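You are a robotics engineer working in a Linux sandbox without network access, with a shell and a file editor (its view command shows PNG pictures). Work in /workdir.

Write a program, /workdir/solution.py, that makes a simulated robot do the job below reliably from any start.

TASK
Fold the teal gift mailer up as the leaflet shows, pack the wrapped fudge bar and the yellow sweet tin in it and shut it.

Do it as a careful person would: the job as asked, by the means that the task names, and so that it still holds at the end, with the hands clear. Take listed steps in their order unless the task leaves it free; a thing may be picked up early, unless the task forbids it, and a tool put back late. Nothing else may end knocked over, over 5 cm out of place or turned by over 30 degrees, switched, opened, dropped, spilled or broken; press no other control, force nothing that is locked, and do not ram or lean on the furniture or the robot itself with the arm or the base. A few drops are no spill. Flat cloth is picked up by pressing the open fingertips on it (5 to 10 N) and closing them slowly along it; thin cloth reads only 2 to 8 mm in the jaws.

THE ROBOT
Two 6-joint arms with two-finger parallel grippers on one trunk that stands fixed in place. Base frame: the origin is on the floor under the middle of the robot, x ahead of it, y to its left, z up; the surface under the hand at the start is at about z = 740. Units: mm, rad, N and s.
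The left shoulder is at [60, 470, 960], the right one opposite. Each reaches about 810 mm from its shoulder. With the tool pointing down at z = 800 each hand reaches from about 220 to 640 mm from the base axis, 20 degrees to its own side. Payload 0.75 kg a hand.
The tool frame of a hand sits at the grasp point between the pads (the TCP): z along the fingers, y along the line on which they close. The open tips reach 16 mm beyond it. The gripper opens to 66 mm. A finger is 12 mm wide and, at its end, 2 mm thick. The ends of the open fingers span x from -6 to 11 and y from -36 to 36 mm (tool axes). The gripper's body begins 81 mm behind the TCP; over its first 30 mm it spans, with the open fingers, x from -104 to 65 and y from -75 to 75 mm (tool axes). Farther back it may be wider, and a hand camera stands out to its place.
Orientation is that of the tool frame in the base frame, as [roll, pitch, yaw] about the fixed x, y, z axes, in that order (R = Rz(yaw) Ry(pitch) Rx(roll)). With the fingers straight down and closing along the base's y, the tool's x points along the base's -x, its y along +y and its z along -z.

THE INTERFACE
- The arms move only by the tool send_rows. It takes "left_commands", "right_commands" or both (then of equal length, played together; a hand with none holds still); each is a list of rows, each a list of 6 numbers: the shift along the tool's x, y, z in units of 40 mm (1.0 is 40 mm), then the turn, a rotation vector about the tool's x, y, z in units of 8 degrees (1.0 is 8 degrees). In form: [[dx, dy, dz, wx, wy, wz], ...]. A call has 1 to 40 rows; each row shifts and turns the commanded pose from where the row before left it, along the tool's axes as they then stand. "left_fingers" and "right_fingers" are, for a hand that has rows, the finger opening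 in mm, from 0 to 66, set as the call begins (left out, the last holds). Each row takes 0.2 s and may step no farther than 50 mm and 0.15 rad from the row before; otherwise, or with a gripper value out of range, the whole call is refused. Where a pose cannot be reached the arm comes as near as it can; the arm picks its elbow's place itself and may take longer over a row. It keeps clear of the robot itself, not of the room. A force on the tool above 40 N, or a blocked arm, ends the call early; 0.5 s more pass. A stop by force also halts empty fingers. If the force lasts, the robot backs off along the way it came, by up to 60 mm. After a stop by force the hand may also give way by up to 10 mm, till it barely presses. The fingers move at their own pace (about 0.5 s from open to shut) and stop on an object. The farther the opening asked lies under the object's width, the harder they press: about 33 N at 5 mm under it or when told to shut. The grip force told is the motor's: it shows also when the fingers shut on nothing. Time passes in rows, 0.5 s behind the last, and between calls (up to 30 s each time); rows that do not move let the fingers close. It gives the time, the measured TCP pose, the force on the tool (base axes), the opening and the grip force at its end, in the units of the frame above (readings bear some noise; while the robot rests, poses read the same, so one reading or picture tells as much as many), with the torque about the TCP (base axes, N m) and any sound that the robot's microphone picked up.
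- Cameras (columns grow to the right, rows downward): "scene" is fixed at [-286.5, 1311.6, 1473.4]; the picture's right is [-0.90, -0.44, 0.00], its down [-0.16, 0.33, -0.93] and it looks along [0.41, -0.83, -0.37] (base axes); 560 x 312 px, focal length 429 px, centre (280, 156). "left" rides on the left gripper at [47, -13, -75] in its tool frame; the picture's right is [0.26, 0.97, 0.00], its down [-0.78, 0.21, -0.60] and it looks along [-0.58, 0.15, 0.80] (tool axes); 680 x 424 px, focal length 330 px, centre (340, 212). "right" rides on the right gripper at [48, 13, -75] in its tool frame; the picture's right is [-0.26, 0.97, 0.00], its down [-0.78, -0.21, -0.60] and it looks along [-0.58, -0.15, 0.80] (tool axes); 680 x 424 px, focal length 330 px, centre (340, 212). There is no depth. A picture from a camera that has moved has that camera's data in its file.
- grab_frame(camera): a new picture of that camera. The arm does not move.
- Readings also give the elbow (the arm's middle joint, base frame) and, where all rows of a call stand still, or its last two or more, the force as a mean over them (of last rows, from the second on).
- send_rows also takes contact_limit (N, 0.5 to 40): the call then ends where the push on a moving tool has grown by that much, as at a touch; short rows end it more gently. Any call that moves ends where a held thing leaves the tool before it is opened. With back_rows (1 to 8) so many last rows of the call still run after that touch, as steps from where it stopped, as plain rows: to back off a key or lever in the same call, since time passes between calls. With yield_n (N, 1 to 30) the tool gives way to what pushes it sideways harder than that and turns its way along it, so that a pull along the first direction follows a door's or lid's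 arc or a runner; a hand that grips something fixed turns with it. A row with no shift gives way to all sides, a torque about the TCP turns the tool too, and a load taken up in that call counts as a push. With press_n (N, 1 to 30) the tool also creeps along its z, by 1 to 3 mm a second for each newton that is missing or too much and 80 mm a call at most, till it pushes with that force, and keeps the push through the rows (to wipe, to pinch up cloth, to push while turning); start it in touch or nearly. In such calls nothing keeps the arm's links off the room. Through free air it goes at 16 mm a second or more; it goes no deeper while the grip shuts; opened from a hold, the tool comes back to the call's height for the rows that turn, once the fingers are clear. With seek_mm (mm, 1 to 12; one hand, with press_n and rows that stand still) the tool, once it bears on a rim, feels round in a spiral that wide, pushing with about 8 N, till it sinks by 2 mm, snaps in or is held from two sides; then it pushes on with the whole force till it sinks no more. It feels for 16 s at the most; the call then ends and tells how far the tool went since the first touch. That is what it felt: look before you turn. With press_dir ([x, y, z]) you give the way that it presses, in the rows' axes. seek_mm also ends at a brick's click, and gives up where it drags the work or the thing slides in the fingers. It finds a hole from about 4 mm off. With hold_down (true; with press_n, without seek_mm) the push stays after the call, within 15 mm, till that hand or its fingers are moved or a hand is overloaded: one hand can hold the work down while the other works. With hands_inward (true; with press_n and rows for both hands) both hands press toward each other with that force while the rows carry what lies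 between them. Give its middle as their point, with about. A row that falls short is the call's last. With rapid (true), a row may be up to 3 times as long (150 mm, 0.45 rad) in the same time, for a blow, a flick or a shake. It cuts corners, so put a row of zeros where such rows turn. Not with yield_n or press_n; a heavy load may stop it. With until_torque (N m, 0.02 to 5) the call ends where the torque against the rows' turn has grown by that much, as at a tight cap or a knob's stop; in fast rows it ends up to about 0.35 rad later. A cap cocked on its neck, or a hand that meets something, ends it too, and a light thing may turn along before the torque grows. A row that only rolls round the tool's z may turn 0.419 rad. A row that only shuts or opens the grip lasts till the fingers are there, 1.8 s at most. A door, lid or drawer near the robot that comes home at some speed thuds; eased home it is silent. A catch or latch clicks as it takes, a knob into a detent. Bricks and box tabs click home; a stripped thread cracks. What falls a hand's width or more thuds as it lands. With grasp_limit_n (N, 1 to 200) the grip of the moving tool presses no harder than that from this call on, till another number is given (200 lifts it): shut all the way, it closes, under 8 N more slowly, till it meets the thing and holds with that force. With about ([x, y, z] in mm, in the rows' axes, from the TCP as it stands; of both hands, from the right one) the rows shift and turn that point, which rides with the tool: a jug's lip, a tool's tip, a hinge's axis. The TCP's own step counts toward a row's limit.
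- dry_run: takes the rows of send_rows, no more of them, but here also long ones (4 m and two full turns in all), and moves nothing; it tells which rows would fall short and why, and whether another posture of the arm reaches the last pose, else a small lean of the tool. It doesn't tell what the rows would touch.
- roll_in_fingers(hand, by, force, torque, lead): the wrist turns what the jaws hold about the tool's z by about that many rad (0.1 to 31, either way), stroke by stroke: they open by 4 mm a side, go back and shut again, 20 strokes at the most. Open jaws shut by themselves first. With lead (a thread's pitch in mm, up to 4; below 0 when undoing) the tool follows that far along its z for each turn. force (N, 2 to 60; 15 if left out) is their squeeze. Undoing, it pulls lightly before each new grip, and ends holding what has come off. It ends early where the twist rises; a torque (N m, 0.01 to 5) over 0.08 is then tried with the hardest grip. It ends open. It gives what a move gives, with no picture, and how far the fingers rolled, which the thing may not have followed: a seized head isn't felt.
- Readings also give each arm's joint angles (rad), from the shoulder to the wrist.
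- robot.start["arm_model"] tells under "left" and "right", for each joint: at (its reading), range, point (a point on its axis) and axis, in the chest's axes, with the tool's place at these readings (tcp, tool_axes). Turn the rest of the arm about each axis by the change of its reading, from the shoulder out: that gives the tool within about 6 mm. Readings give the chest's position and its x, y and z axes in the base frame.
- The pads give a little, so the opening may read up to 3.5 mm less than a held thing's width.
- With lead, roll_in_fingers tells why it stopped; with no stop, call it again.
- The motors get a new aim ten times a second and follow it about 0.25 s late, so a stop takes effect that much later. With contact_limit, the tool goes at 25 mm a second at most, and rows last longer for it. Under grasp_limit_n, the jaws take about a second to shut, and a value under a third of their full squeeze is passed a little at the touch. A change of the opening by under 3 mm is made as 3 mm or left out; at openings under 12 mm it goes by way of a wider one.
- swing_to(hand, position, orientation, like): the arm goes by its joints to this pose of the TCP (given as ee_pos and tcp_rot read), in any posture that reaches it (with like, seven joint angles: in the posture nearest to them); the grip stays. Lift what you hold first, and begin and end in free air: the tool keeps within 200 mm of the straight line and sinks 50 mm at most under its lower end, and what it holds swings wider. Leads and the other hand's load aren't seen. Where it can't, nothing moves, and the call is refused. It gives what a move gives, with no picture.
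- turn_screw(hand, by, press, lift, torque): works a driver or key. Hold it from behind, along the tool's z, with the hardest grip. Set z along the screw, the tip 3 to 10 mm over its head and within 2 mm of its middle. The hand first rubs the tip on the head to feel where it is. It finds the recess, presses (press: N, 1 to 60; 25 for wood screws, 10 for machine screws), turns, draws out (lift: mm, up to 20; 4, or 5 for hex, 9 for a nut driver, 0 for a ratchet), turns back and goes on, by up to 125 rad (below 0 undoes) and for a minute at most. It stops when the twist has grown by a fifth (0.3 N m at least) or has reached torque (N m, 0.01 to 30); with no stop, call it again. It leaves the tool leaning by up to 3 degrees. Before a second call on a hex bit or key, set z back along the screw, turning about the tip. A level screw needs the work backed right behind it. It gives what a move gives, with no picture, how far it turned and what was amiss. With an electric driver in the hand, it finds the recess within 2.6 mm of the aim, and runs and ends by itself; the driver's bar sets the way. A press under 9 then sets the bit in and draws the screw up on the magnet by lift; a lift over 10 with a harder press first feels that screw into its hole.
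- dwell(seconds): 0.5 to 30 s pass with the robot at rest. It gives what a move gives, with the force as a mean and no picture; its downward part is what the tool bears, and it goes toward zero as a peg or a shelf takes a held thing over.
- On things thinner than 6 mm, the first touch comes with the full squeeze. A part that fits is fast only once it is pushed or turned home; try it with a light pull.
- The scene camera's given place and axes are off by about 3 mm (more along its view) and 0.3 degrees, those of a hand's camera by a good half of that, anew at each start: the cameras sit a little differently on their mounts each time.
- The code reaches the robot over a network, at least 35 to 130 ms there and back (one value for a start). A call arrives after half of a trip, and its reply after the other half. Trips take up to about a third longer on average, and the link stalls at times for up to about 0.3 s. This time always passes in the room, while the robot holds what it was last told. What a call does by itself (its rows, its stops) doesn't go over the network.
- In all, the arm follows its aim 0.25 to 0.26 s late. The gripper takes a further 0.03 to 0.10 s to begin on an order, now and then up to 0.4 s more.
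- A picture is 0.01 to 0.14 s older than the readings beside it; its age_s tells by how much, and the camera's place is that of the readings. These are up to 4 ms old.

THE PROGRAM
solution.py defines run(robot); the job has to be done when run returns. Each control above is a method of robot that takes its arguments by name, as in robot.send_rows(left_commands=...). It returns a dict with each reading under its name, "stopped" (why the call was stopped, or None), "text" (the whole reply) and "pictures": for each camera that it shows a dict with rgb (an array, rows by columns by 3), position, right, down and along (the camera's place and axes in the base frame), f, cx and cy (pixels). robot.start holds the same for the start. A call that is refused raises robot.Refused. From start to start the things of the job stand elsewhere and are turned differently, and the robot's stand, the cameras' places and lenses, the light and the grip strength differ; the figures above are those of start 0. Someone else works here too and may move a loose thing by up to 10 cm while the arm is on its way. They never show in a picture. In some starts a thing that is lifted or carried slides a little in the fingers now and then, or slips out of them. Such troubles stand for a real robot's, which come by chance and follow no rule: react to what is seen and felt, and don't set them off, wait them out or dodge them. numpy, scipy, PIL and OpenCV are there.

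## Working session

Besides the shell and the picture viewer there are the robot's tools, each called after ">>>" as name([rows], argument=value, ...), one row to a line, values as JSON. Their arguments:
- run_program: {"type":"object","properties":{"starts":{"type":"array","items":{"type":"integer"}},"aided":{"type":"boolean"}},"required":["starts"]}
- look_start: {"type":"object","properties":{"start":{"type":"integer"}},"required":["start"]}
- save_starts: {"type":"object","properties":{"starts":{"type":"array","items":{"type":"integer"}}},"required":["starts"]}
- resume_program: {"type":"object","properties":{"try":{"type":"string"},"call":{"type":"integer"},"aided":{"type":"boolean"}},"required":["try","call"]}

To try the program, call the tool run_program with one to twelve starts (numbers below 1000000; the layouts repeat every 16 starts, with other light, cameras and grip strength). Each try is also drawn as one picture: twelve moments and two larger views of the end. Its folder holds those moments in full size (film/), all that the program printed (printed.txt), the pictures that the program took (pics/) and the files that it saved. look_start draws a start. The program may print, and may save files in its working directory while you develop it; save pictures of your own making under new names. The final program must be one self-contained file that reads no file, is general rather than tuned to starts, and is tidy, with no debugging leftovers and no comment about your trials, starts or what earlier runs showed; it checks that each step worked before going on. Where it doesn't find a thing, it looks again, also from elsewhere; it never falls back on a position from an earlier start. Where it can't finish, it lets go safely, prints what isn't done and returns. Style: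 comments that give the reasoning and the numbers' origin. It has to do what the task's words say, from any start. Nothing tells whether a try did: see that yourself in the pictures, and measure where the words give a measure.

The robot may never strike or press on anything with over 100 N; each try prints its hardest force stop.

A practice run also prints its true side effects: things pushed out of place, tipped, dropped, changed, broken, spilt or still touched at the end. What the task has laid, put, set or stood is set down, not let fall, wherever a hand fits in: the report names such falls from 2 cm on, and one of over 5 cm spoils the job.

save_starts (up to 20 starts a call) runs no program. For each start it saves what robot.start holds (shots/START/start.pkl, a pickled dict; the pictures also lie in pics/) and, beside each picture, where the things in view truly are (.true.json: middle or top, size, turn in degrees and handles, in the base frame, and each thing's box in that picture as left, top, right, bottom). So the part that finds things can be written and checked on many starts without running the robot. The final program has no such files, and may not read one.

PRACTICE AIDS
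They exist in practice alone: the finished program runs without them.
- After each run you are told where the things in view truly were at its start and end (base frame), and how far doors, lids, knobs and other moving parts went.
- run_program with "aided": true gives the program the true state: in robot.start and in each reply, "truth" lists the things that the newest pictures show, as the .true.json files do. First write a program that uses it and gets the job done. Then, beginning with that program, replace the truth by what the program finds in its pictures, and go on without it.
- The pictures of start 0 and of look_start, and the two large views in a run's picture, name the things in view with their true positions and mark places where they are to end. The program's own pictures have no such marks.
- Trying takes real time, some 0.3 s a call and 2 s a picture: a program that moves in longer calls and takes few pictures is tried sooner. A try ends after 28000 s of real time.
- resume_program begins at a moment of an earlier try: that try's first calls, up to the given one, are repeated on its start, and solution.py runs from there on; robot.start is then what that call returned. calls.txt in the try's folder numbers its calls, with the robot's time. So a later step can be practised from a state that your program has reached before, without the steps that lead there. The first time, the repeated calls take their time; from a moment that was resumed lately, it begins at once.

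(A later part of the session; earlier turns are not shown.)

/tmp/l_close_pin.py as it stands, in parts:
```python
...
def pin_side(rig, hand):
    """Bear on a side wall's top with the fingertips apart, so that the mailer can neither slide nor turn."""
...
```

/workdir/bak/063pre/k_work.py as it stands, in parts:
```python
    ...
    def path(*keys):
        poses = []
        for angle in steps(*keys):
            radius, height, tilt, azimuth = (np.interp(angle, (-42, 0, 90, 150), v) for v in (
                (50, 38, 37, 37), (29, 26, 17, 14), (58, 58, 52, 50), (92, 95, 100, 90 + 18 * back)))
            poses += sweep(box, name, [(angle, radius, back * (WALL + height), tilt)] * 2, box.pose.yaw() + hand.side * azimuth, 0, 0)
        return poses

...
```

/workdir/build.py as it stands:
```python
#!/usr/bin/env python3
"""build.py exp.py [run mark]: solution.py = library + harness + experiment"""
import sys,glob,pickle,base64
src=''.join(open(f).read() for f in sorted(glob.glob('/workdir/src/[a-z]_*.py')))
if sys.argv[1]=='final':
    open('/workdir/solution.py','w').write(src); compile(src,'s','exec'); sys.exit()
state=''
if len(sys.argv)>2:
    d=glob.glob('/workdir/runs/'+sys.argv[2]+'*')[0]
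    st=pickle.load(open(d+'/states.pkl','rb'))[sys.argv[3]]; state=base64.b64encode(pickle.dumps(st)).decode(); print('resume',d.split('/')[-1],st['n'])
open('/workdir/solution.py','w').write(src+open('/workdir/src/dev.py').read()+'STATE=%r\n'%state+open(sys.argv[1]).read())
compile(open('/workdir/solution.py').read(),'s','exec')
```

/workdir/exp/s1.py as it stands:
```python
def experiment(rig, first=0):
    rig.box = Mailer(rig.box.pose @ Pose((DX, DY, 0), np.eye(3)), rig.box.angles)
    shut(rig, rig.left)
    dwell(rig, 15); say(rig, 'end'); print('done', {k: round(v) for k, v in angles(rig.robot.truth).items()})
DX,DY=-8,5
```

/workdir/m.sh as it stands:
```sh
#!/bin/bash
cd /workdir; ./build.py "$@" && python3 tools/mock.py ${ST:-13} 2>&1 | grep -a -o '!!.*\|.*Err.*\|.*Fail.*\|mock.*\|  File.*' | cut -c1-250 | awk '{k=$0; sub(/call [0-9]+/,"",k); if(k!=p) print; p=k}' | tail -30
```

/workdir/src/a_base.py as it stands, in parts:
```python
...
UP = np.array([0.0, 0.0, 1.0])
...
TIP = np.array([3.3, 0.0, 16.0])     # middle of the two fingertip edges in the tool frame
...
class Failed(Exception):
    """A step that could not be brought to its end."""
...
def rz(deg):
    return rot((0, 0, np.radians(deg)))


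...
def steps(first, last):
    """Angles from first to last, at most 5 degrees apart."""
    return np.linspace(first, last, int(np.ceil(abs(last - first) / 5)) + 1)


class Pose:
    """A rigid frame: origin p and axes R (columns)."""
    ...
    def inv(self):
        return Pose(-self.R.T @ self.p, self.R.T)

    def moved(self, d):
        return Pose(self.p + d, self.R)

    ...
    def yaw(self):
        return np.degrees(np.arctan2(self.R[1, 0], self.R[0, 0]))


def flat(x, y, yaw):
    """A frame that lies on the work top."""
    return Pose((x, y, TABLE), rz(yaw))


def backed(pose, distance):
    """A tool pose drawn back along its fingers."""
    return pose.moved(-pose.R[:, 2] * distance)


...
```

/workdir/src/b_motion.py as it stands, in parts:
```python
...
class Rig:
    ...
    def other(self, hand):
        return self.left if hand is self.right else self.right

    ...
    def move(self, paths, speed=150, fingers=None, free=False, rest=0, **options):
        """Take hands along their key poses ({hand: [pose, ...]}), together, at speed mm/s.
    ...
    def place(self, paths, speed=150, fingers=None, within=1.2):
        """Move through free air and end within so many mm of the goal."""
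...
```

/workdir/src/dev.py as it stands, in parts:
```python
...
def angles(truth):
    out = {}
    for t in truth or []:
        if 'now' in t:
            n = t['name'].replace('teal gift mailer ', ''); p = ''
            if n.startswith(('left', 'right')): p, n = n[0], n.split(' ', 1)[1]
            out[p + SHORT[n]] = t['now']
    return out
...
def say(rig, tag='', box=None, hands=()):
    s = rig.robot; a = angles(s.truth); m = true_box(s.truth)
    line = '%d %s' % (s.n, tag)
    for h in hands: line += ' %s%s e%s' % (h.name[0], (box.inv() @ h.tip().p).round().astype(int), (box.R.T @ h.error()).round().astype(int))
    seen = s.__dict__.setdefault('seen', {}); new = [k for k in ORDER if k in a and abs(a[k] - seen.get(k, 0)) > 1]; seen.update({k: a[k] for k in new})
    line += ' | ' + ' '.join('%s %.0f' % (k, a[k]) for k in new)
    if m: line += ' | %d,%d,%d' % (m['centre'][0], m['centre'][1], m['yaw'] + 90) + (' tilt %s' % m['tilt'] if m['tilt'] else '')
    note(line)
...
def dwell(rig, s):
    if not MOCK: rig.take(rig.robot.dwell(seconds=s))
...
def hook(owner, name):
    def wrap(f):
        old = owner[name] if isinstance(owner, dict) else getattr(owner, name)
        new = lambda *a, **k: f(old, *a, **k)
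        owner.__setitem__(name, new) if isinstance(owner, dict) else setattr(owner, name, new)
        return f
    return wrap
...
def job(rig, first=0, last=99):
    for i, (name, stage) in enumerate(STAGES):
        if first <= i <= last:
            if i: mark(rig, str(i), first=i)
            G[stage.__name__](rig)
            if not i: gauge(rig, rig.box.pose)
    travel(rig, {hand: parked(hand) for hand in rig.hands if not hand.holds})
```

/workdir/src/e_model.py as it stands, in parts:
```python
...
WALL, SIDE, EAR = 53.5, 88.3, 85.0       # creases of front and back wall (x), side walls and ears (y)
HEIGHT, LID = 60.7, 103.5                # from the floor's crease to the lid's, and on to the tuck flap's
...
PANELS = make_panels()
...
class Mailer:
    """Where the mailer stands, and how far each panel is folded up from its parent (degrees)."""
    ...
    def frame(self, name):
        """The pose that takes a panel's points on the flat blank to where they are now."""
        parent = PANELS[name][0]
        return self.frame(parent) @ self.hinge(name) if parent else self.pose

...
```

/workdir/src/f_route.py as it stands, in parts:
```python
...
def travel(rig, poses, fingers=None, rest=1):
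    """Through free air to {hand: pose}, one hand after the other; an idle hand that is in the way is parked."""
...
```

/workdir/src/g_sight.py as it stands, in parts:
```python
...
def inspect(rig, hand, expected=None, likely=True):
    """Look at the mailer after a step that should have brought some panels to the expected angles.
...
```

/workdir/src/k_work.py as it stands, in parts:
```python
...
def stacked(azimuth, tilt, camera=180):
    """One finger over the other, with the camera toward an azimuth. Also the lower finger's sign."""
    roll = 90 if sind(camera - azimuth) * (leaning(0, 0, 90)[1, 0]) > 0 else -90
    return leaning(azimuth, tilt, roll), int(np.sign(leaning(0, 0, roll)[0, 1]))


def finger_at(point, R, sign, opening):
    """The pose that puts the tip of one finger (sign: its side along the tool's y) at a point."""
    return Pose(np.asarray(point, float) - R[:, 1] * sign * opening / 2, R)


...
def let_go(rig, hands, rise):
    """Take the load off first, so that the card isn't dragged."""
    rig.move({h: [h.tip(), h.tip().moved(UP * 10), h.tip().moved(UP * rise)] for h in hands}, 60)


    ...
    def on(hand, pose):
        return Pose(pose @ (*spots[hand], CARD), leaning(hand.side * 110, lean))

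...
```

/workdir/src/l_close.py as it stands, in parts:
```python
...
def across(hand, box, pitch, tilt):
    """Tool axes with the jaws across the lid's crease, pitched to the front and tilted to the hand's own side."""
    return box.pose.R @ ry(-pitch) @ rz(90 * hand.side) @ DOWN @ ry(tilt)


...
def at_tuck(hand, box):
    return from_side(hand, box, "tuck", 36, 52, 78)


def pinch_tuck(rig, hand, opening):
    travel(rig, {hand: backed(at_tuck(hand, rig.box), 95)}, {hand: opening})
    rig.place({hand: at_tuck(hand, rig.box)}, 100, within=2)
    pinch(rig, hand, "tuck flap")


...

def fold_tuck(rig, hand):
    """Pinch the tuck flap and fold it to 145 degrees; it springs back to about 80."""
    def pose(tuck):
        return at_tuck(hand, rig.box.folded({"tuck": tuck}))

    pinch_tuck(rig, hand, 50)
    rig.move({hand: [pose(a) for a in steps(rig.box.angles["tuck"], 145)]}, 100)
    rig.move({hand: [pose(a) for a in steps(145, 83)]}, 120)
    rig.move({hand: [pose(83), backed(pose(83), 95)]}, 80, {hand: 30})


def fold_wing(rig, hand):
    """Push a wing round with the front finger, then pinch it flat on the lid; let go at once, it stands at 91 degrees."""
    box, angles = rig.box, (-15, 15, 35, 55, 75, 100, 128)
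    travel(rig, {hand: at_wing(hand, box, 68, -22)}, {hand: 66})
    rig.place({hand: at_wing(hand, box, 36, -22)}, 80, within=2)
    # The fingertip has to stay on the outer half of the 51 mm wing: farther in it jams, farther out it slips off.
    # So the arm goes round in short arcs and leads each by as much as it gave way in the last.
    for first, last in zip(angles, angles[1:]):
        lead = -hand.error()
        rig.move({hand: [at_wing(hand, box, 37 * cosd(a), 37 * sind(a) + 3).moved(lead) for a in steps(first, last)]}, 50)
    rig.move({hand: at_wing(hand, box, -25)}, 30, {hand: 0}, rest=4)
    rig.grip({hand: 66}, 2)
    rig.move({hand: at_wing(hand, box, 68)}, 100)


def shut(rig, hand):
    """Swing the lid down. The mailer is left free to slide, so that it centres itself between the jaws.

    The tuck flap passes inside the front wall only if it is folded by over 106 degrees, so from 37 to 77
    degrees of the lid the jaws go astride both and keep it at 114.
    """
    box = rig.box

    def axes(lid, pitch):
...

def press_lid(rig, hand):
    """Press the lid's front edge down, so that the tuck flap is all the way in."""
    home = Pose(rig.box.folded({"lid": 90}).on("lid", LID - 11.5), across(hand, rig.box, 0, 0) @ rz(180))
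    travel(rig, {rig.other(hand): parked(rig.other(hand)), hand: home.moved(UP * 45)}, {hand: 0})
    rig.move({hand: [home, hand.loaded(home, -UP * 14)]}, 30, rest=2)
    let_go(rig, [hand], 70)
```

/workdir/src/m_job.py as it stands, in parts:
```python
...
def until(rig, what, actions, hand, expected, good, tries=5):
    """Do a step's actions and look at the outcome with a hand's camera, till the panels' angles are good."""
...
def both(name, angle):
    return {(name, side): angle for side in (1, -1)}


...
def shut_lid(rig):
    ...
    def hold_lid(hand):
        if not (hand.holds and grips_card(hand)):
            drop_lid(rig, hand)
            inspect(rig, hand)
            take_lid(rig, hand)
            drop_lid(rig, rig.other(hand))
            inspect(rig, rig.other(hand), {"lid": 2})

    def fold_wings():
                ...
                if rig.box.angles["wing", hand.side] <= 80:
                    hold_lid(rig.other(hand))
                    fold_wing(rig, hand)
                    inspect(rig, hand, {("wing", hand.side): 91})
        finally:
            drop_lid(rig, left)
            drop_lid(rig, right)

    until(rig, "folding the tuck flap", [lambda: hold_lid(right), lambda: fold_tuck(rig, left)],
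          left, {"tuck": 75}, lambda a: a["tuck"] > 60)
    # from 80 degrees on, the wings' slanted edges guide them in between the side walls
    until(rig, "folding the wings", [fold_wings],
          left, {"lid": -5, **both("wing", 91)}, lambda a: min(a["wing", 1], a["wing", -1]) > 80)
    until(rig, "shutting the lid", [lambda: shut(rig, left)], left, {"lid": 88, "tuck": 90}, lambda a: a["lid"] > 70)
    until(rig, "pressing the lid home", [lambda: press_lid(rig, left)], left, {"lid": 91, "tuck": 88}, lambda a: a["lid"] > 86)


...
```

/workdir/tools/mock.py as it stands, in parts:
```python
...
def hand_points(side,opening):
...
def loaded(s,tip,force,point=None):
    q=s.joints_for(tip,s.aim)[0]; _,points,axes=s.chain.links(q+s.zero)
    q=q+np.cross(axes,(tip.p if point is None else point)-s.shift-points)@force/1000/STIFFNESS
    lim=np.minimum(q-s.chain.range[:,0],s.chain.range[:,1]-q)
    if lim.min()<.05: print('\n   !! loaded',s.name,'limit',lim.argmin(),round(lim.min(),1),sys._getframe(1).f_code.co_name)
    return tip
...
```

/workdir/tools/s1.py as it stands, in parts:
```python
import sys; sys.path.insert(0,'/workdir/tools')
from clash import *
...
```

```bash
cd /workdir && python3 - <<'E'
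import sys; sys.path.insert(0,'/workdir/tools'); from ed import *
cut('l_close','def shut(rig, hand):','def press_lid(rig, hand):','''def pin_side(rig, hand):
    """Bear on a side wall's top with the upper fingertip, outside the wing's way.

    That leaves only 3 mm to spare either way. So the lower fingertip first nudges the wall, by 5 mm, and
    the jaws' opening sets the upper one 6 mm in from its face.
    """
    box = rig.box
    R, lower = stacked(box.pose.yaw() + hand.side * 90, 70, 0)
    start, nudged_in, down = (finger_at(box.pose @ (0, hand.side * y, z), R, -lower, 18)
                              for y, z in ((97, 71), (SIDE - 10, 71), (SIDE - 10, 64)))
    travel(rig, {hand: start.moved(UP * 30 + (start.p - nudged_in.p))}, {hand: 18})
    rig.place({hand: start}, 80)
    rig.move({hand: [nudged_in, down, hand.loaded(down, -UP * 21)]}, 25)
    if hand.tip().p[2] < down.p[2] - 7:
        raise Failed("the finger slid off the side wall")
    rig.box = Mailer(box.pose @ Pose((0, -hand.side * 5, 0), np.eye(3)), box.angles)


def shut(rig, hand):
    """Swing the lid down while the other hand pins a side wall.

    The tuck flap passes inside the front wall only if it is folded by over 106 degrees, so from 37 to 77
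    degrees of the lid the jaws go astride both and keep it at 114.
    """
    holder = rig.other(hand)
    pin_side(rig, holder)
    box, along = rig.box, holder.side * 25    # near the holder, so that the push does not turn the mailer round it

    def axes(lid, pitch):
        return across(hand, box, pitch, np.interp(lid, (0, 55), (40, 0))) @ rz(180)

    def astride(lid):
        # toward the end the front finger moves up the flap, out of the front wall's way
        on_tuck, on_lid = np.interp(lid, (63, 77), (33, 20)), np.interp(lid, (63, 77), (38, 46))
        folded = box.folded({"lid": lid, "tuck": 114})
        front, back = folded.on("tuck", on_tuck, along), folded.on("lid", LID - on_lid, along)
        span = box.pose.R.T @ (back - front)
        return Pose((front + back) / 2, axes(lid, np.degrees(np.arctan2(span[2], span[0])))), np.linalg.norm(span)

    def behind(lid, radius, pitch, opening=66):
        return finger_at(box.folded({"lid": lid}).on("lid", radius, along), axes(lid, pitch), hand.side, opening)

    # The rear finger brings the lid forward, pitched so that the front one passes over the tuck flap.
    lids = np.linspace(min(box.angles["lid"] - 8, 25), 35, 10)
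    way = [behind(a, np.interp(a, (0, 17, 35), (88, 82, 66)), np.interp(a, (0, 17, 35), (-38, -35, -18))) for a in lids]
    travel(rig, {hand: backed(way[0], 70)}, {hand: 66})
    rig.place({hand: way[0]}, 80, within=2)
    rig.move({hand: way}, 50)
    pose, opening = astride(37)
    rig.move({hand: pose}, 60, {hand: opening}, rest=2)
    # It halts on the way, so that the arm's lag does not cut the curve where the flap goes in.
    for a, b in (37, 55), (55, 63), (63, 72), (72, 77):
        rig.move({hand: [astride(lid)[0] for lid in steps(a, b)]}, 50, rest=1)
    # The rear finger pushes on alone. The jaws open by degrees, so that it keeps the lid down meanwhile.
    keys = [(77, 58, 12, 48), (79, 62, -3, 48), (84, 66, -8, 56), (90, 66, -10, 64)]
    for a, b in zip(keys, keys[1:]):
        rig.move({hand: [behind(*key) for key in np.linspace(a, b, 4)[1:]]}, 50, {hand: b[3]}, rest=1)
    rig.move({hand: hand.loaded(behind(91, *keys[-1][1:]), -UP * 10)}, 30, rest=2)
    let_go(rig, [hand], 70)
    let_go(rig, [holder], 70)


''')
E
sed -i 's/DX,DY=.*/DX,DY=0,0/' exp/s1.py; ./m.sh exp/s1.py 071_start102 'folding the wings'; cat > /tmp/cl.py <<'E'
import sys; sys.path.insert(0,'/workdir/tools'); sys.path.insert(0,'/workdir')
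from mock import *
class H: side=1
hand=H(); box=Mailer(flat(0,0,0),{'back':90,'front':90,('wing',1):91,('wing',-1):91})
def axes(lid,pitch): return across(hand, box, pitch, np.interp(lid, (0, 55), (40, 0))) @ rz(180)
for along in (15,-25):
  out=[]
  for a,tf in ((-15,75),(-5,75),(5,75),(15,75),(25,78),(35,80)):
    tip=finger_at(box.folded({'lid':a}).on('lid',np.interp(a,(0,17,35),(88,82,66)),along),axes(a,np.interp(a,(0,17,35),(-38,-35,-18))),1,66)
    T=Pose(tip@-TIP,tip.R); b=box.folded({'lid':max(a-4,-7),'tuck':tf}); P=hand_points(1,66); d={}
    for k,p in P.items():
        if k=='fingers': continue
        for n in ('lid','tuck',('wing',1)):
            o=PANELS[n][3]; loc=b.frame(n).inv()@(T@p)
            d[k]=min(d.get(k,999),round(min(np.hypot(max(0,-cv2.pointPolygonTest(o[:,:2].astype('f4'),(float(x[0]),float(x[1])),True)),x[2]-1.4) for x in loc)))
    print(along,a,d)
E
python3 /tmp/cl.py
```

```text
resume 071_start102 608
mock time 40 s, 625 calls
15 -15 {'rail': 42, 'd405': 107, 'cam': 47, 'wrist': 152}
15 -5 {'rail': 36, 'd405': 101, 'cam': 48, 'wrist': 146}
15 5 {'rail': 37, 'd405': 100, 'cam': 48, 'wrist': 147}
15 15 {'rail': 44, 'd405': 100, 'cam': 50, 'wrist': 153}
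15 25 {'rail': 46, 'd405': 94, 'cam': 49, 'wrist': 155}
15 35 {'rail': 47, 'd405': 85, 'cam': 49, 'wrist': 157}
-25 -15 {'rail': 42, 'd405': 107, 'cam': 26, 'wrist': 135}
-25 -5 {'rail': 35, 'd405': 101, 'cam': 24, 'wrist': 129}
-25 5 {'rail': 37, 'd405': 100, 'cam': 29, 'wrist': 132}
-25 15 {'rail': 44, 'd405': 100, 'cam': 38, 'wrist': 144}
-25 25 {'rail': 46, 'd405': 94, 'cam': 42, 'wrist': 152}
-25 35 {'rail': 47, 'd405': 85, 'cam': 45, 'wrist': 157}
```

```bash
cd /workdir && sed -i 's/DX,DY=.*/DX,DY=6,-2/' exp/s1.py; ./build.py exp/s1.py 071_start102 'folding the wings'
```

```text
resume 071_start102 608
```

>>> resume_program(try="071_start102", call=608, aided=true)

```text
start 102: the program ran to its end; ended at 1374 s after 21 calls; force stops 0; side effects: none; picture: runs/078_start102/film.png
truly, at the start (base frame, mm): teal gift mailer middle [368.0, -170.0, 741.0], turned -88.0 degrees; wrapped fudge bar middle [337.0, 178.0, 749.0], turned -28.0 degrees; teal gift mailer inside top [372.0, -170.0, 743.0], turned -88.0 degrees; yellow sweet tin middle [469.0, 84.0, 749.0], turned 2.0 degrees; teal gift mailer right back ear middle [454.0, -277.0, 741.0], turned to 0.0 degrees (shut 90.0, open 0.0); teal gift mailer right outer wall middle [372.0, -289.0, 741.0], turned to -0.0 degrees (shut 90.0, open 0.0); teal gift mailer right wall top middle [373.0, -323.0, 741.0], turned to 0.0 degrees (shut 90.0, open 0.0); teal gift mailer right inner wall middle [373.0, -356.0, 741.0], turned to 0.0 degrees (shut 90.0, open 0.0); teal gift mailer right lid wing middle [538.0, -265.0, 741.0], turned to 0.0 degrees (shut 90.0, open 0.0); teal gift mailer back wall middle [453.0, -168.0, 741.0], turned to -0.0 degrees (shut 90.0, open 0.0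); teal gift mailer right front ear middle [289.0, -281.0, 741.0], turned to -0.0 degrees (shut 90.0, open 0.0); teal gift mailer lid middle [535.0, -166.0, 741.0], turned to -0.0 degrees (shut 90.0, open 0.0); teal gift mailer front wall middle [285.0, -173.0, 741.0], turned to 0.0 degrees (shut 90.0, open 0.0); leaflet middle [525.0, -539.0, 873.0], turned -96.0 degrees; teal gift mailer tuck flap middle [613.0, -164.0, 741.0], turned to -0.0 degrees (shut 90.0, open 0.0); teal gift mailer left back ear middle [448.0, -60.0, 741.0], turned to 0.0 degrees (shut 90.0, open 0.0)
truly, at the end (base frame, mm): teal gift mailer middle [368.0, 92.0, 741.0], turned -98.0 degrees; wrapped fudge bar middle [349.0, 110.0, 752.0], turned -98.0 degrees; teal gift mailer inside top [372.0, 92.0, 743.0], turned -98.0 degrees; yellow sweet tin middle [388.0, 65.0, 752.0], turned -100.0 degrees; teal gift mailer right wall top middle [356.0, 8.0, 802.0], turned to 92.2 degrees (shut 90.0, open 0.0); teal gift mailer right lid wing middle [358.0, 16.0, 778.0], turned to 90.9 degrees (shut 90.0, open 0.0); teal gift mailer right outer wall middle [355.0, 5.0, 772.0], turned to 89.6 degrees (shut 90.0, open 0.0); teal gift mailer right inner wall middle [356.0, 12.0, 772.0], turned to 87.2 degrees (shut 90.0, open 0.0); teal gift mailer lid middle [368.0, 92.0, 800.0], turned to 91.1 degrees (shut 90.0, open 0.0); teal gift mailer tuck flap middle [317.0, 100.0, 771.0], turned to 88.5 degrees (shut 90.0, open 0.0); teal gift mailer front wall middle [314.0, 100.0, 772.0], turned to 89.2 degrees (shut 90.0, open 0.0); teal gift mailer left wall top middle [380.0, 177.0, 803.0], turned to 89.6 degrees (shut 90.0, open 0.0); teal gift mailer back wall middle [420.0, 85.0, 772.0], turned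 to 91.2 degrees (shut 90.0, open 0.0); teal gift mailer left lid wing middle [380.0, 168.0, 778.0], turned to 90.9 degrees (shut 90.0, open 0.0); teal gift mailer left inner wall middle [380.0, 173.0, 773.0], turned to 89.7 degrees (shut 90.0, open 0.0); teal gift mailer left outer wall middle [381.0, 180.0, 772.0], turned to 89.5 degrees (shut 90.0, open 0.0)
truly, parts that move: teal gift mailer right back ear turns from 90 (shut) to 0 (open) degrees: 0 at the start, 0 to 0 on the way, 0 at the end; teal gift mailer right outer wall turns from 90 (shut) to 0 (open) degrees: -0 at the start, -0 to 89.7 on the way, 89.6 at the end; teal gift mailer right wall top turns from 90 (shut) to 0 (open) degrees: 0 at the start, 0 to 93.4 on the way, 92.2 at the end; teal gift mailer right inner wall turns from 90 (shut) to 0 (open) degrees: 0 at the start, 0 to 89.7 on the way, 87.2 at the end; teal gift mailer right lid wing turns from 90 (shut) to 0 (open) degrees: 0 at the start, 0 to 91 on the way, 90.9 at the end; teal gift mailer back wall turns from 90 (shut) to 0 (open) degrees: -0 at the start, -0 to 91.3 on the way, 91.2 at the end; teal gift mailer right front ear turns from 90 (shut) to 0 (open) degrees: -0 at the start, -0 to -0 on the way, -0 at the end; teal gift mailer lid turns from 90 (shut) to 0 (open) degrees: -0 at the start, -6.7 to 91.3 on the way, 91.1 at the end
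done {'rT': 92, 'rW': 91, 'rO': 90, 'rI': 87, 'LID': 91, 'TF': 88, 'FW': 89, 'lT': 90, 'BW': 91, 'lW': 91, 'lI': 90, 'lO': 90}
tries 0 trouble 0
```

```bash
cd /workdir && cut -c1-150 runs/078_start102/log.txt | head -70; sed -i 's/DX,DY=.*/DX,DY=-8,6/' exp/s1.py; ./build.py exp/s1.py 071_start102 'folding the wings'
```

```text
609 pin_side.travel:10 o16.8 r[   1 -118   94] e[1 1 1] | FW 90 BW 90 LID -7 TF 74 lO 90 lT 90 lI 90 lW 91 rO 90 rT 90 rI 90 rW 91 | 368,91,-8
610 pin_side.place:11 o16.8 r[  -1 -100   61] e[-1  0 -2] |  | 368,91,-8
611 pin_side.place:11 o16.8 r[  -2 -100   62] e[-2  0 -1] |  | 368,91,-8
612 pin_side.place:11 o16.8 r[  -1 -100   63] e[-1  1  1] |  | 368,91,-8
613 pin_side:12 o21.7 r[  0 -83  53] e[12 17 39] | rT 91 | 368,91,-8
615 shut.place:28 l[ 52 -25 169] e[2 0 1] |  | 368,91,-8
616 shut.place:28 l[ 51 -25 168] e[0 0 1] |  | 368,91,-8
617 shut:29 l[-11 -23 132] e[4 2 4] | BW 91 LID 25 TF 85 rT 92 rI 88 | 368,91,-8
618 shut:31 o40.2 l[ -4 -25 121] e[2 0 6] | LID 28 TF 121 | 368,91,-8
619 shut:34 o40.2 l[-16 -25 101] e[3 0 6] | LID 45 TF 125 | 368,91,-8
620 shut:34 o39.9 l[-20 -25  92] e[3 0 7] | LID 52 | 368,91,-8
621 shut:34 o40.2 l[-23 -26  81] e[ 1 -1  5] | LID 64 TF 126 | 368,91,-8
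622 shut:34 o40.2 l[-25 -26  77] e[-1 -1  6] | LID 70 | 368,91,-8
623 shut:38 o49.7 l[-27 -27  83] e[ 4 -2  7] | LID 68 TF 109 rT 93 rI 87 | 368,91,-8
624 shut:38 o56.0 l[-34 -24  78] e[6 1 4] | LID 77 TF 100 | 368,91,-8
625 shut:38 o64.4 l[-37 -24  74] e[8 1 5] | LID 83 TF 96 | 368,91,-8
626 shut:39 o64.0 l[-39 -22  67] e[ 9 -2 10] | LID 91 TF 88 | 368,91,-8
627 shut.let_go:40 o64.0 l[-37 -20 136] e[1 2 0] |  | 368,91,-8
628 shut.let_go:41 o18.2 r[  0 -87 124] e[0 1 0] |  | 368,92,-8
629 end |  | 368,92,-8
resume 071_start102 608
```

>>> resume_program(try="071_start102", call=608, aided=true)

```text
start 102: the program ran to its end; ended at 1375 s after 21 calls; force stops 0; side effects: none; picture: runs/079_start102/film.png
truly, at the start (base frame, mm): teal gift mailer middle [368.0, -170.0, 741.0], turned -88.0 degrees; wrapped fudge bar middle [337.0, 178.0, 749.0], turned -28.0 degrees; teal gift mailer inside top [372.0, -170.0, 743.0], turned -88.0 degrees; yellow sweet tin middle [469.0, 84.0, 749.0], turned 2.0 degrees; teal gift mailer right back ear middle [454.0, -277.0, 741.0], turned to 0.0 degrees (shut 90.0, open 0.0); teal gift mailer right outer wall middle [372.0, -289.0, 741.0], turned to -0.0 degrees (shut 90.0, open 0.0); teal gift mailer right wall top middle [373.0, -323.0, 741.0], turned to 0.0 degrees (shut 90.0, open 0.0); teal gift mailer right inner wall middle [373.0, -356.0, 741.0], turned to 0.0 degrees (shut 90.0, open 0.0); teal gift mailer right lid wing middle [538.0, -265.0, 741.0], turned to 0.0 degrees (shut 90.0, open 0.0); teal gift mailer back wall middle [453.0, -168.0, 741.0], turned to -0.0 degrees (shut 90.0, open 0.0); teal gift mailer right front ear middle [289.0, -281.0, 741.0], turned to -0.0 degrees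 (shut 90.0, open 0.0); teal gift mailer lid middle [535.0, -166.0, 741.0], turned to -0.0 degrees (shut 90.0, open 0.0); teal gift mailer front wall middle [285.0, -173.0, 741.0], turned to 0.0 degrees (shut 90.0, open 0.0); leaflet middle [525.0, -539.0, 873.0], turned -96.0 degrees; teal gift mailer tuck flap middle [613.0, -164.0, 741.0], turned to -0.0 degrees (shut 90.0, open 0.0); teal gift mailer left back ear middle [448.0, -60.0, 741.0], turned to 0.0 degrees (shut 90.0, open 0.0)
truly, at the end (base frame, mm): teal gift mailer middle [368.0, 100.0, 741.0], turned -98.0 degrees; wrapped fudge bar middle [349.0, 118.0, 752.0], turned -98.0 degrees; teal gift mailer inside top [372.0, 100.0, 743.0], turned -98.0 degrees; yellow sweet tin middle [388.0, 74.0, 752.0], turned -100.0 degrees; teal gift mailer tuck flap middle [316.0, 108.0, 860.0], turned to 57.2 degrees (shut 90.0, open 0.0); teal gift mailer right lid wing middle [355.0, 25.0, 818.0], turned to 90.9 degrees (shut 90.0, open 0.0); teal gift mailer right wall top middle [356.0, 16.0, 802.0], turned to 90.6 degrees (shut 90.0, open 0.0); teal gift mailer lid middle [381.0, 98.0, 836.0], turned to 49.6 degrees (shut 90.0, open 0.0); teal gift mailer right outer wall middle [355.0, 12.0, 772.0], turned to 89.6 degrees (shut 90.0, open 0.0); teal gift mailer right inner wall middle [357.0, 20.0, 772.0], turned to 88.7 degrees (shut 90.0, open 0.0); teal gift mailer front wall middle [316.0, 108.0, 772.0], turned to 90.7 degrees (shut 90.0, open 0.0); teal gift mailer left lid wing middle [378.0, 176.0, 818.0], turned to 90.8 degrees (shut 90.0, open 0.0); teal gift mailer left wall top middle [381.0, 184.0, 803.0], turned to 89.6 degrees (shut 90.0, open 0.0); teal gift mailer back wall middle [421.0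, 92.0, 772.0], turned to 90.9 degrees (shut 90.0, open 0.0); teal gift mailer left inner wall middle [380.0, 181.0, 773.0], turned to 89.8 degrees (shut 90.0, open 0.0); teal gift mailer left outer wall middle [381.0, 188.0, 772.0], turned to 89.6 degrees (shut 90.0, open 0.0)
truly, parts that move: teal gift mailer right back ear turns from 90 (shut) to 0 (open) degrees: 0 at the start, 0 to 0 on the way, 0 at the end; teal gift mailer right outer wall turns from 90 (shut) to 0 (open) degrees: -0 at the start, -0 to 89.8 on the way, 89.6 at the end; teal gift mailer right wall top turns from 90 (shut) to 0 (open) degrees: 0 at the start, 0 to 91.8 on the way, 90.6 at the end; teal gift mailer right inner wall turns from 90 (shut) to 0 (open) degrees: 0 at the start, 0 to 89.7 on the way, 88.7 at the end; teal gift mailer right lid wing turns from 90 (shut) to 0 (open) degrees: 0 at the start, 0 to 91 on the way, 90.9 at the end; teal gift mailer back wall turns from 90 (shut) to 0 (open) degrees: -0 at the start, -0 to 91.3 on the way, 90.9 at the end; teal gift mailer right front ear turns from 90 (shut) to 0 (open) degrees: -0 at the start, -0 to -0 on the way, -0 at the end; teal gift mailer lid turns from 90 (shut) to 0 (open) degrees: -0 at the start, -6.7 to 86.3 on the way, 49.6 at the end
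done {'TF': 57, 'rW': 91, 'rT': 91, 'LID': 50, 'rO': 90, 'rI': 89, 'FW': 91, 'lW': 91, 'lT': 90, 'BW': 91, 'lI': 90, 'lO': 90}
tries 0 trouble 0
```

```bash
cd /workdir && cut -c1-150 runs/079_start102/log.txt | head -70
```

```text
609 pin_side.travel:10 o16.8 r[   1 -118   93] e[1 1 0] | FW 90 BW 90 LID -7 TF 74 lO 90 lT 90 lI 90 lW 91 rO 90 rT 90 rI 90 rW 91 | 368,91,-8
610 pin_side.place:11 o16.8 r[  -1 -101   60] e[-1 -1 -2] |  | 368,91,-8
611 pin_side.place:11 o16.8 r[   0 -100   62] e[ 0  0 -1] |  | 368,91,-8
612 pin_side:12 o21.3 r[  0 -83  54] e[11 17 39] |  | 369,100,-9
614 shut.place:28 l[ 52 -24 169] e[2 1 1] | TF 75 rT 91 | 369,100,-9
615 shut.place:28 l[ 52 -24 169] e[2 1 1] |  | 369,100,-9
616 shut.place:28 l[ 51 -24 168] e[1 1 0] | LID -5 | 369,100,-9
617 shut:29 l[-12 -24 131] e[3 1 4] | BW 91 LID 35 TF 73 | 369,100,-9
618 shut:31 o40.9 l[ -7 -26 119] e[-1 -1  3] | LID 40 TF 101 | 368,100,-8
619 shut:34 o41.3 l[-19 -26  99] e[ 1 -1  4] | LID 54 TF 102 | 368,100,-8
620 shut:34 o41.6 l[-21 -26  92] e[ 2 -1  8] | LID 58 | 368,100,-8
621 shut:34 o42.3 l[-19 -28  92] e[ 5 -3 16] | BW 89 LID 60 | 368,100,-8
622 shut:34 o42.7 l[-17 -29  92] e[ 7 -4 21] | FW 91 BW 88 LID 62 TF 100 | 368,100,-8
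623 shut:38 o46.5 l[-29 -26  79] e[ 2 -1  3] | FW 89 BW 91 LID 76 TF 73 | 368,100,-8
624 shut:38 o56.0 l[-35 -25  77] e[4 0 2] | LID 81 | 368,100,-8
625 shut:38 o64.0 l[-38 -25  74] e[6 0 5] | LID 84 TF 63 | 368,100,-8
626 shut:39 o63.7 l[-37 -25  71] e[10 -5 14] | FW 91 LID 86 TF 49 | 368,100,-8
627 shut.let_go:40 o64.0 l[-37 -23 140] e[ 1  2 -1] | LID 50 TF 57 | 368,100,-8
628 shut.let_go:41 o18.5 r[  1 -86 123] e[0 1 0] |  | 368,100,-8
629 end |  | 368,100,-8
```

```bash
cd /workdir && python3 - <<'E'
import sys; sys.path.insert(0,'/workdir/tools'); from ed import *
cut('l_close','def fold_tuck(rig, hand):','def fold_wing(rig, hand):','''def fold_tuck(rig, hand):
    """Fold the pinched tuck flap to 145 degrees and let go; it springs back to about 75."""
    def pose(tuck):
        return at_tuck(hand, rig.box.folded({"tuck": tuck}))

    rig.move({hand: [pose(a) for a in steps(rig.box.angles["tuck"], 145)]}, 100)
    rig.move({hand: [pose(a) for a in steps(145, 83)]}, 120)
    rig.move({hand: [pose(83), backed(pose(83), 95)]}, 80, {hand: 30})


''')
sub('l_close','''def shut(rig, hand):
''','''def reopen(rig, hand):
    """Bend a half-shut lid back by its tuck flap, so that it springs upright, and fold the flap anew."""
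    pin_side(rig, rig.other(hand))
    pinch_tuck(rig, hand, 26)
    lids = np.r_[steps(rig.box.angles["lid"], -50), steps(-50, -5)]
    rig.move({hand: [at_tuck(hand, rig.box.folded({"lid": a})) for a in lids]}, 80)
    rig.box = rig.box.folded({"lid": -5})
    fold_tuck(rig, hand)
    let_go(rig, [rig.other(hand)], 70)


def shut(rig, hand):
''')
sub('l_close','go astride both and keep it at 114.','go astride both and keep it at 119.')
sub('l_close','"tuck": 114}','"tuck": 119}')
sub('m_job','''    until(rig, "folding the tuck flap", [lambda: hold_lid(right), lambda: fold_tuck(rig, left)],
''','''    def make_ready():
        """After a miss the lid hangs half shut, and a flap may be bent out."""
        if rig.box.angles["lid"] > 15:
            reopen(rig, left)
            inspect(rig, left, {"lid": -5, "tuck": 75, **both("wing", 91)})
            fold_wings()

    until(rig, "folding the tuck flap",
          [lambda: hold_lid(right), lambda: pinch_tuck(rig, left, 50), lambda: fold_tuck(rig, left)],
''')
sub('m_job','''    until(rig, "shutting the lid", [lambda: shut(rig, left)], left, {"lid": 88, "tuck": 90}, lambda a: a["lid"] > 70)
    until(rig, "pressing the lid home", [lambda: press_lid(rig, left)], left, {"lid": 91, "tuck": 88}, lambda a: a["lid"] > 86)
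''','''    until(rig, "shutting the lid", [make_ready, lambda: shut(rig, left)],
          left, {"lid": 88, "tuck": 90}, lambda a: a["lid"] > 70)
    until(rig, "pressing the lid home", [lambda: press_lid(rig, left)],
          left, {"lid": 91, "tuck": 88}, lambda a: a["lid"] > 86)
''')
E
cat > exp/s2.py <<'E'
OFF=[(-15,2),None,(9,0)]
@hook(G,'pin_side')
def _pin(old, rig, hand):
    d=OFF.pop(0) if OFF else None
    if d: rig.box = Mailer(rig.box.pose @ Pose((*d, 0), np.eye(3)), rig.box.angles)
    old(rig, hand)
def experiment(rig, first=0):
    job(rig, first)
    dwell(rig, 10); say(rig, 'end'); print('done', {k: round(v) for k, v in angles(rig.robot.truth).items()})
E
./m.sh exp/s2.py 071_start102 'folding the wings'
```

```text
resume 071_start102 608
mock time 63 s, 634 calls
```

>>> resume_program(try="071_start102", call=608, aided=true)

```text
start 102: the program ran to its end; ended at 1402 s after 35 calls; force stops 0; side effects: none; picture: runs/080_start102/film.png
truly, at the start (base frame, mm): teal gift mailer middle [368.0, -170.0, 741.0], turned -88.0 degrees; wrapped fudge bar middle [337.0, 178.0, 749.0], turned -28.0 degrees; teal gift mailer inside top [372.0, -170.0, 743.0], turned -88.0 degrees; yellow sweet tin middle [469.0, 84.0, 749.0], turned 2.0 degrees; teal gift mailer right back ear middle [454.0, -277.0, 741.0], turned to 0.0 degrees (shut 90.0, open 0.0); teal gift mailer right outer wall middle [372.0, -289.0, 741.0], turned to -0.0 degrees (shut 90.0, open 0.0); teal gift mailer right wall top middle [373.0, -323.0, 741.0], turned to 0.0 degrees (shut 90.0, open 0.0); teal gift mailer right inner wall middle [373.0, -356.0, 741.0], turned to 0.0 degrees (shut 90.0, open 0.0); teal gift mailer right lid wing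 middle [538.0, -265.0, 741.0], turned to 0.0 degrees (shut 90.0, open 0.0); teal gift mailer back wall middle [453.0, -168.0, 741.0], turned to -0.0 degrees (shut 90.0, open 0.0); teal gift mailer right front ear middle [289.0, -281.0, 741.0], turned to -0.0 degrees (shut 90.0, open 0.0); teal gift mailer lid middle [535.0, -166.0, 741.0], turned to -0.0 degrees (shut 90.0, open 0.0); teal gift mailer front wall middle [285.0, -173.0, 741.0], turned to 0.0 degrees (shut 90.0, open 0.0); leaflet middle [525.0, -539.0, 873.0], turned -96.0 degrees; teal gift mailer tuck flap middle [613.0, -164.0, 741.0], turned to -0.0 degrees (shut 90.0, open 0.0); teal gift mailer left back ear middle [448.0, -60.0, 741.0], turned to 0.0 degrees (shut 90.0, open 0.0)
truly, at the end (base frame, mm): teal gift mailer left wall top middle [368.0, 185.0, 803.0], turned to 89.6 degrees (shut 90.0, open 0.0); teal gift mailer left lid wing middle [368.0, 176.0, 778.0], turned to 90.8 degrees (shut 90.0, open 0.0); teal gift mailer lid middle [359.0, 100.0, 800.0], turned to 91.3 degrees (shut 90.0, open 0.0); teal gift mailer left outer wall middle [368.0, 188.0, 772.0], turned to 89.5 degrees (shut 90.0, open 0.0); teal gift mailer front wall middle [305.0, 106.0, 772.0], turned to 89.2 degrees (shut 90.0, open 0.0); teal gift mailer tuck flap middle [308.0, 105.0, 771.0], turned to 88.2 degrees (shut 90.0, open 0.0); teal gift mailer back wall middle [411.0, 94.0, 772.0], turned to 91.2 degrees (shut 90.0, open 0.0); teal gift mailer right wall top middle [350.0, 15.0, 802.0], turned to 91.8 degrees (shut 90.0, open 0.0); teal gift mailer right inner wall middle [350.0, 19.0, 772.0], turned to 87.5 degrees (shut 90.0, open 0.0); leaflet middle [526.0, -539.0, 873.0], turned -96.0 degrees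; teal gift mailer right outer wall middle [349.0, 12.0, 772.0], turned to 89.6 degrees (shut 90.0, open 0.0)
truly, parts that move: teal gift mailer right back ear turns from 90 (shut) to 0 (open) degrees: 0 at the start, 0 to 0 on the way, 0 at the end; teal gift mailer right outer wall turns from 90 (shut) to 0 (open) degrees: -0 at the start, -0 to 89.9 on the way, 89.6 at the end; teal gift mailer right wall top turns from 90 (shut) to 0 (open) degrees: 0 at the start, 0 to 93 on the way, 91.8 at the end; teal gift mailer right inner wall turns from 90 (shut) to 0 (open) degrees: 0 at the start, 0 to 89.7 on the way, 87.5 at the end; teal gift mailer right lid wing turns from 90 (shut) to 0 (open) degrees: 0 at the start, 0 to 91 on the way, 90.9 at the end; teal gift mailer back wall turns from 90 (shut) to 0 (open) degrees: -0 at the start, -0 to 91.3 on the way, 91.2 at the end; teal gift mailer right front ear turns from 90 (shut) to 0 (open) degrees: -0 at the start, -0 to -0 on the way, -0 at the end; teal gift mailer lid turns from 90 (shut) to 0 (open) degrees: -0 at the start, -6.7 to 91.4 on the way, 91.3 at the end
done {'lT': 90, 'lW': 91, 'LID': 91, 'lO': 90, 'FW': 89, 'TF': 88, 'BW': 91, 'rT': 92, 'rI': 88, 'rO': 90}
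tries 2 trouble 0
```

```bash
cd /workdir && cut -c1-150 runs/080_start102/log.txt | head -120
```

```text
mark 6 608
== shutting the lid
609 pin_side.travel:10 o16.8 r[   0 -117   93] e[0 1 1] | FW 90 BW 90 LID -7 TF 74 lO 90 lT 90 lI 90 lW 91 rO 90 rT 90 rI 90 rW 91 | 368,91,-8
610 pin_side.place:11 o16.8 r[   0 -100   61] e[ 0  0 -2] |  | 368,91,-8
611 pin_side.place:11 o16.8 r[   0 -100   62] e[ 0  0 -1] |  | 368,91,-8
612 pin_side:12 o21.3 r[  1 -83  54] e[11 17 39] | rT 91 | 369,95,-9
614 shut.place:28 l[ 53 -23 168] e[2 2 1] | LID -5 | 369,95,-9
615 shut.place:28 l[ 52 -24 168] e[2 1 1] |  | 369,95,-9
616 shut.place:28 l[ 52 -24 168] e[2 1 0] | rI 89 | 369,95,-9
617 shut.place:28 l[ 52 -24 168] e[1 1 0] | rT 92 | 369,95,-9
618 shut:29 l[-12 -27 137] e[ 3 -2 10] | BW 91 LID 31 TF 70 | 359,99,-6
619 shut:31 o39.2 l[ -7 -29 119] e[-3 -4  4] | LID 40 TF 105 | 359,99,-6
620 shut:34 o38.8 l[-18 -29  98] e[ 0 -4  4] | LID 54 TF 108 | 359,99,-6
621 shut:34 o38.5 l[-22 -29  89] e[ 0 -4  5] | LID 60 | 359,99,-6
622 shut:34 o38.5 l[-25 -30  78] e[-2 -5  2] | LID 71 TF 103 | 359,99,-6
623 shut:34 o38.1 l[-26 -30  74] e[-3 -5  3] | LID 76 TF 101 | 359,99,-6
624 shut:38 o48.6 l[-29 -28  79] e[ 3 -3  3] |  | 359,99,-6
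625 shut:38 o55.6 l[-37 -27  77] e[ 3 -2  3] | LID 80 TF 98 | 359,99,-6
626 shut:38 o64.0 l[-41 -27  73] e[ 4 -2  4] | LID 86 TF 94 rI 88 | 359,99,-6
627 shut:39 o63.7 l[-42 -25  66] e[ 5 -5  9] | LID 91 TF 88 | 359,99,-6
628 shut.let_go:40 o63.7 l[-44 -26 136] e[-2 -1  0] | rT 93 | 359,99,-6
629 shut.let_go:41 o18.2 r[ -7 -85 123] e[-1  1  0] | rT 92 | 359,100,-6
632 seen 1 0.000 x 359(+2) y 98(-3) yaw -6(+0) LID 86(-5) TF 92(+3)? rI 93(+6)
634 seen 2 0.000 x 358(+2) y 99(-2) yaw -6(+0) LID 88(-3) TF 90(+2)? lFE 82(-8) rI 93(+6)
mark shutting the lid 634
== pressing the lid home
635 press_lid.travel:3 l[-40  -1 107] e[ 0 -1  1] | lFE 90 | 359,100,-6
636 press_lid:4 l[-40   0  60] e[ 6 -7 12] |  | 359,100,-6
637 press_lid.let_go:5 l[-40   0 129] e[ 0  0 -1] |  | 359,100,-6
639 seen 1 0.000 x 359(+2) y 98(-3) yaw -6(+0) LID 88(-4) TF 88(-0)? rI 93(+6)
641 seen 2 0.000 x 359(+2) y 99(-2) yaw -6(+0) LID 88(-3) TF 89(+1)? rI 93(+6)
mark pressing the lid home 641
643 end |  | 359,100,-6
```

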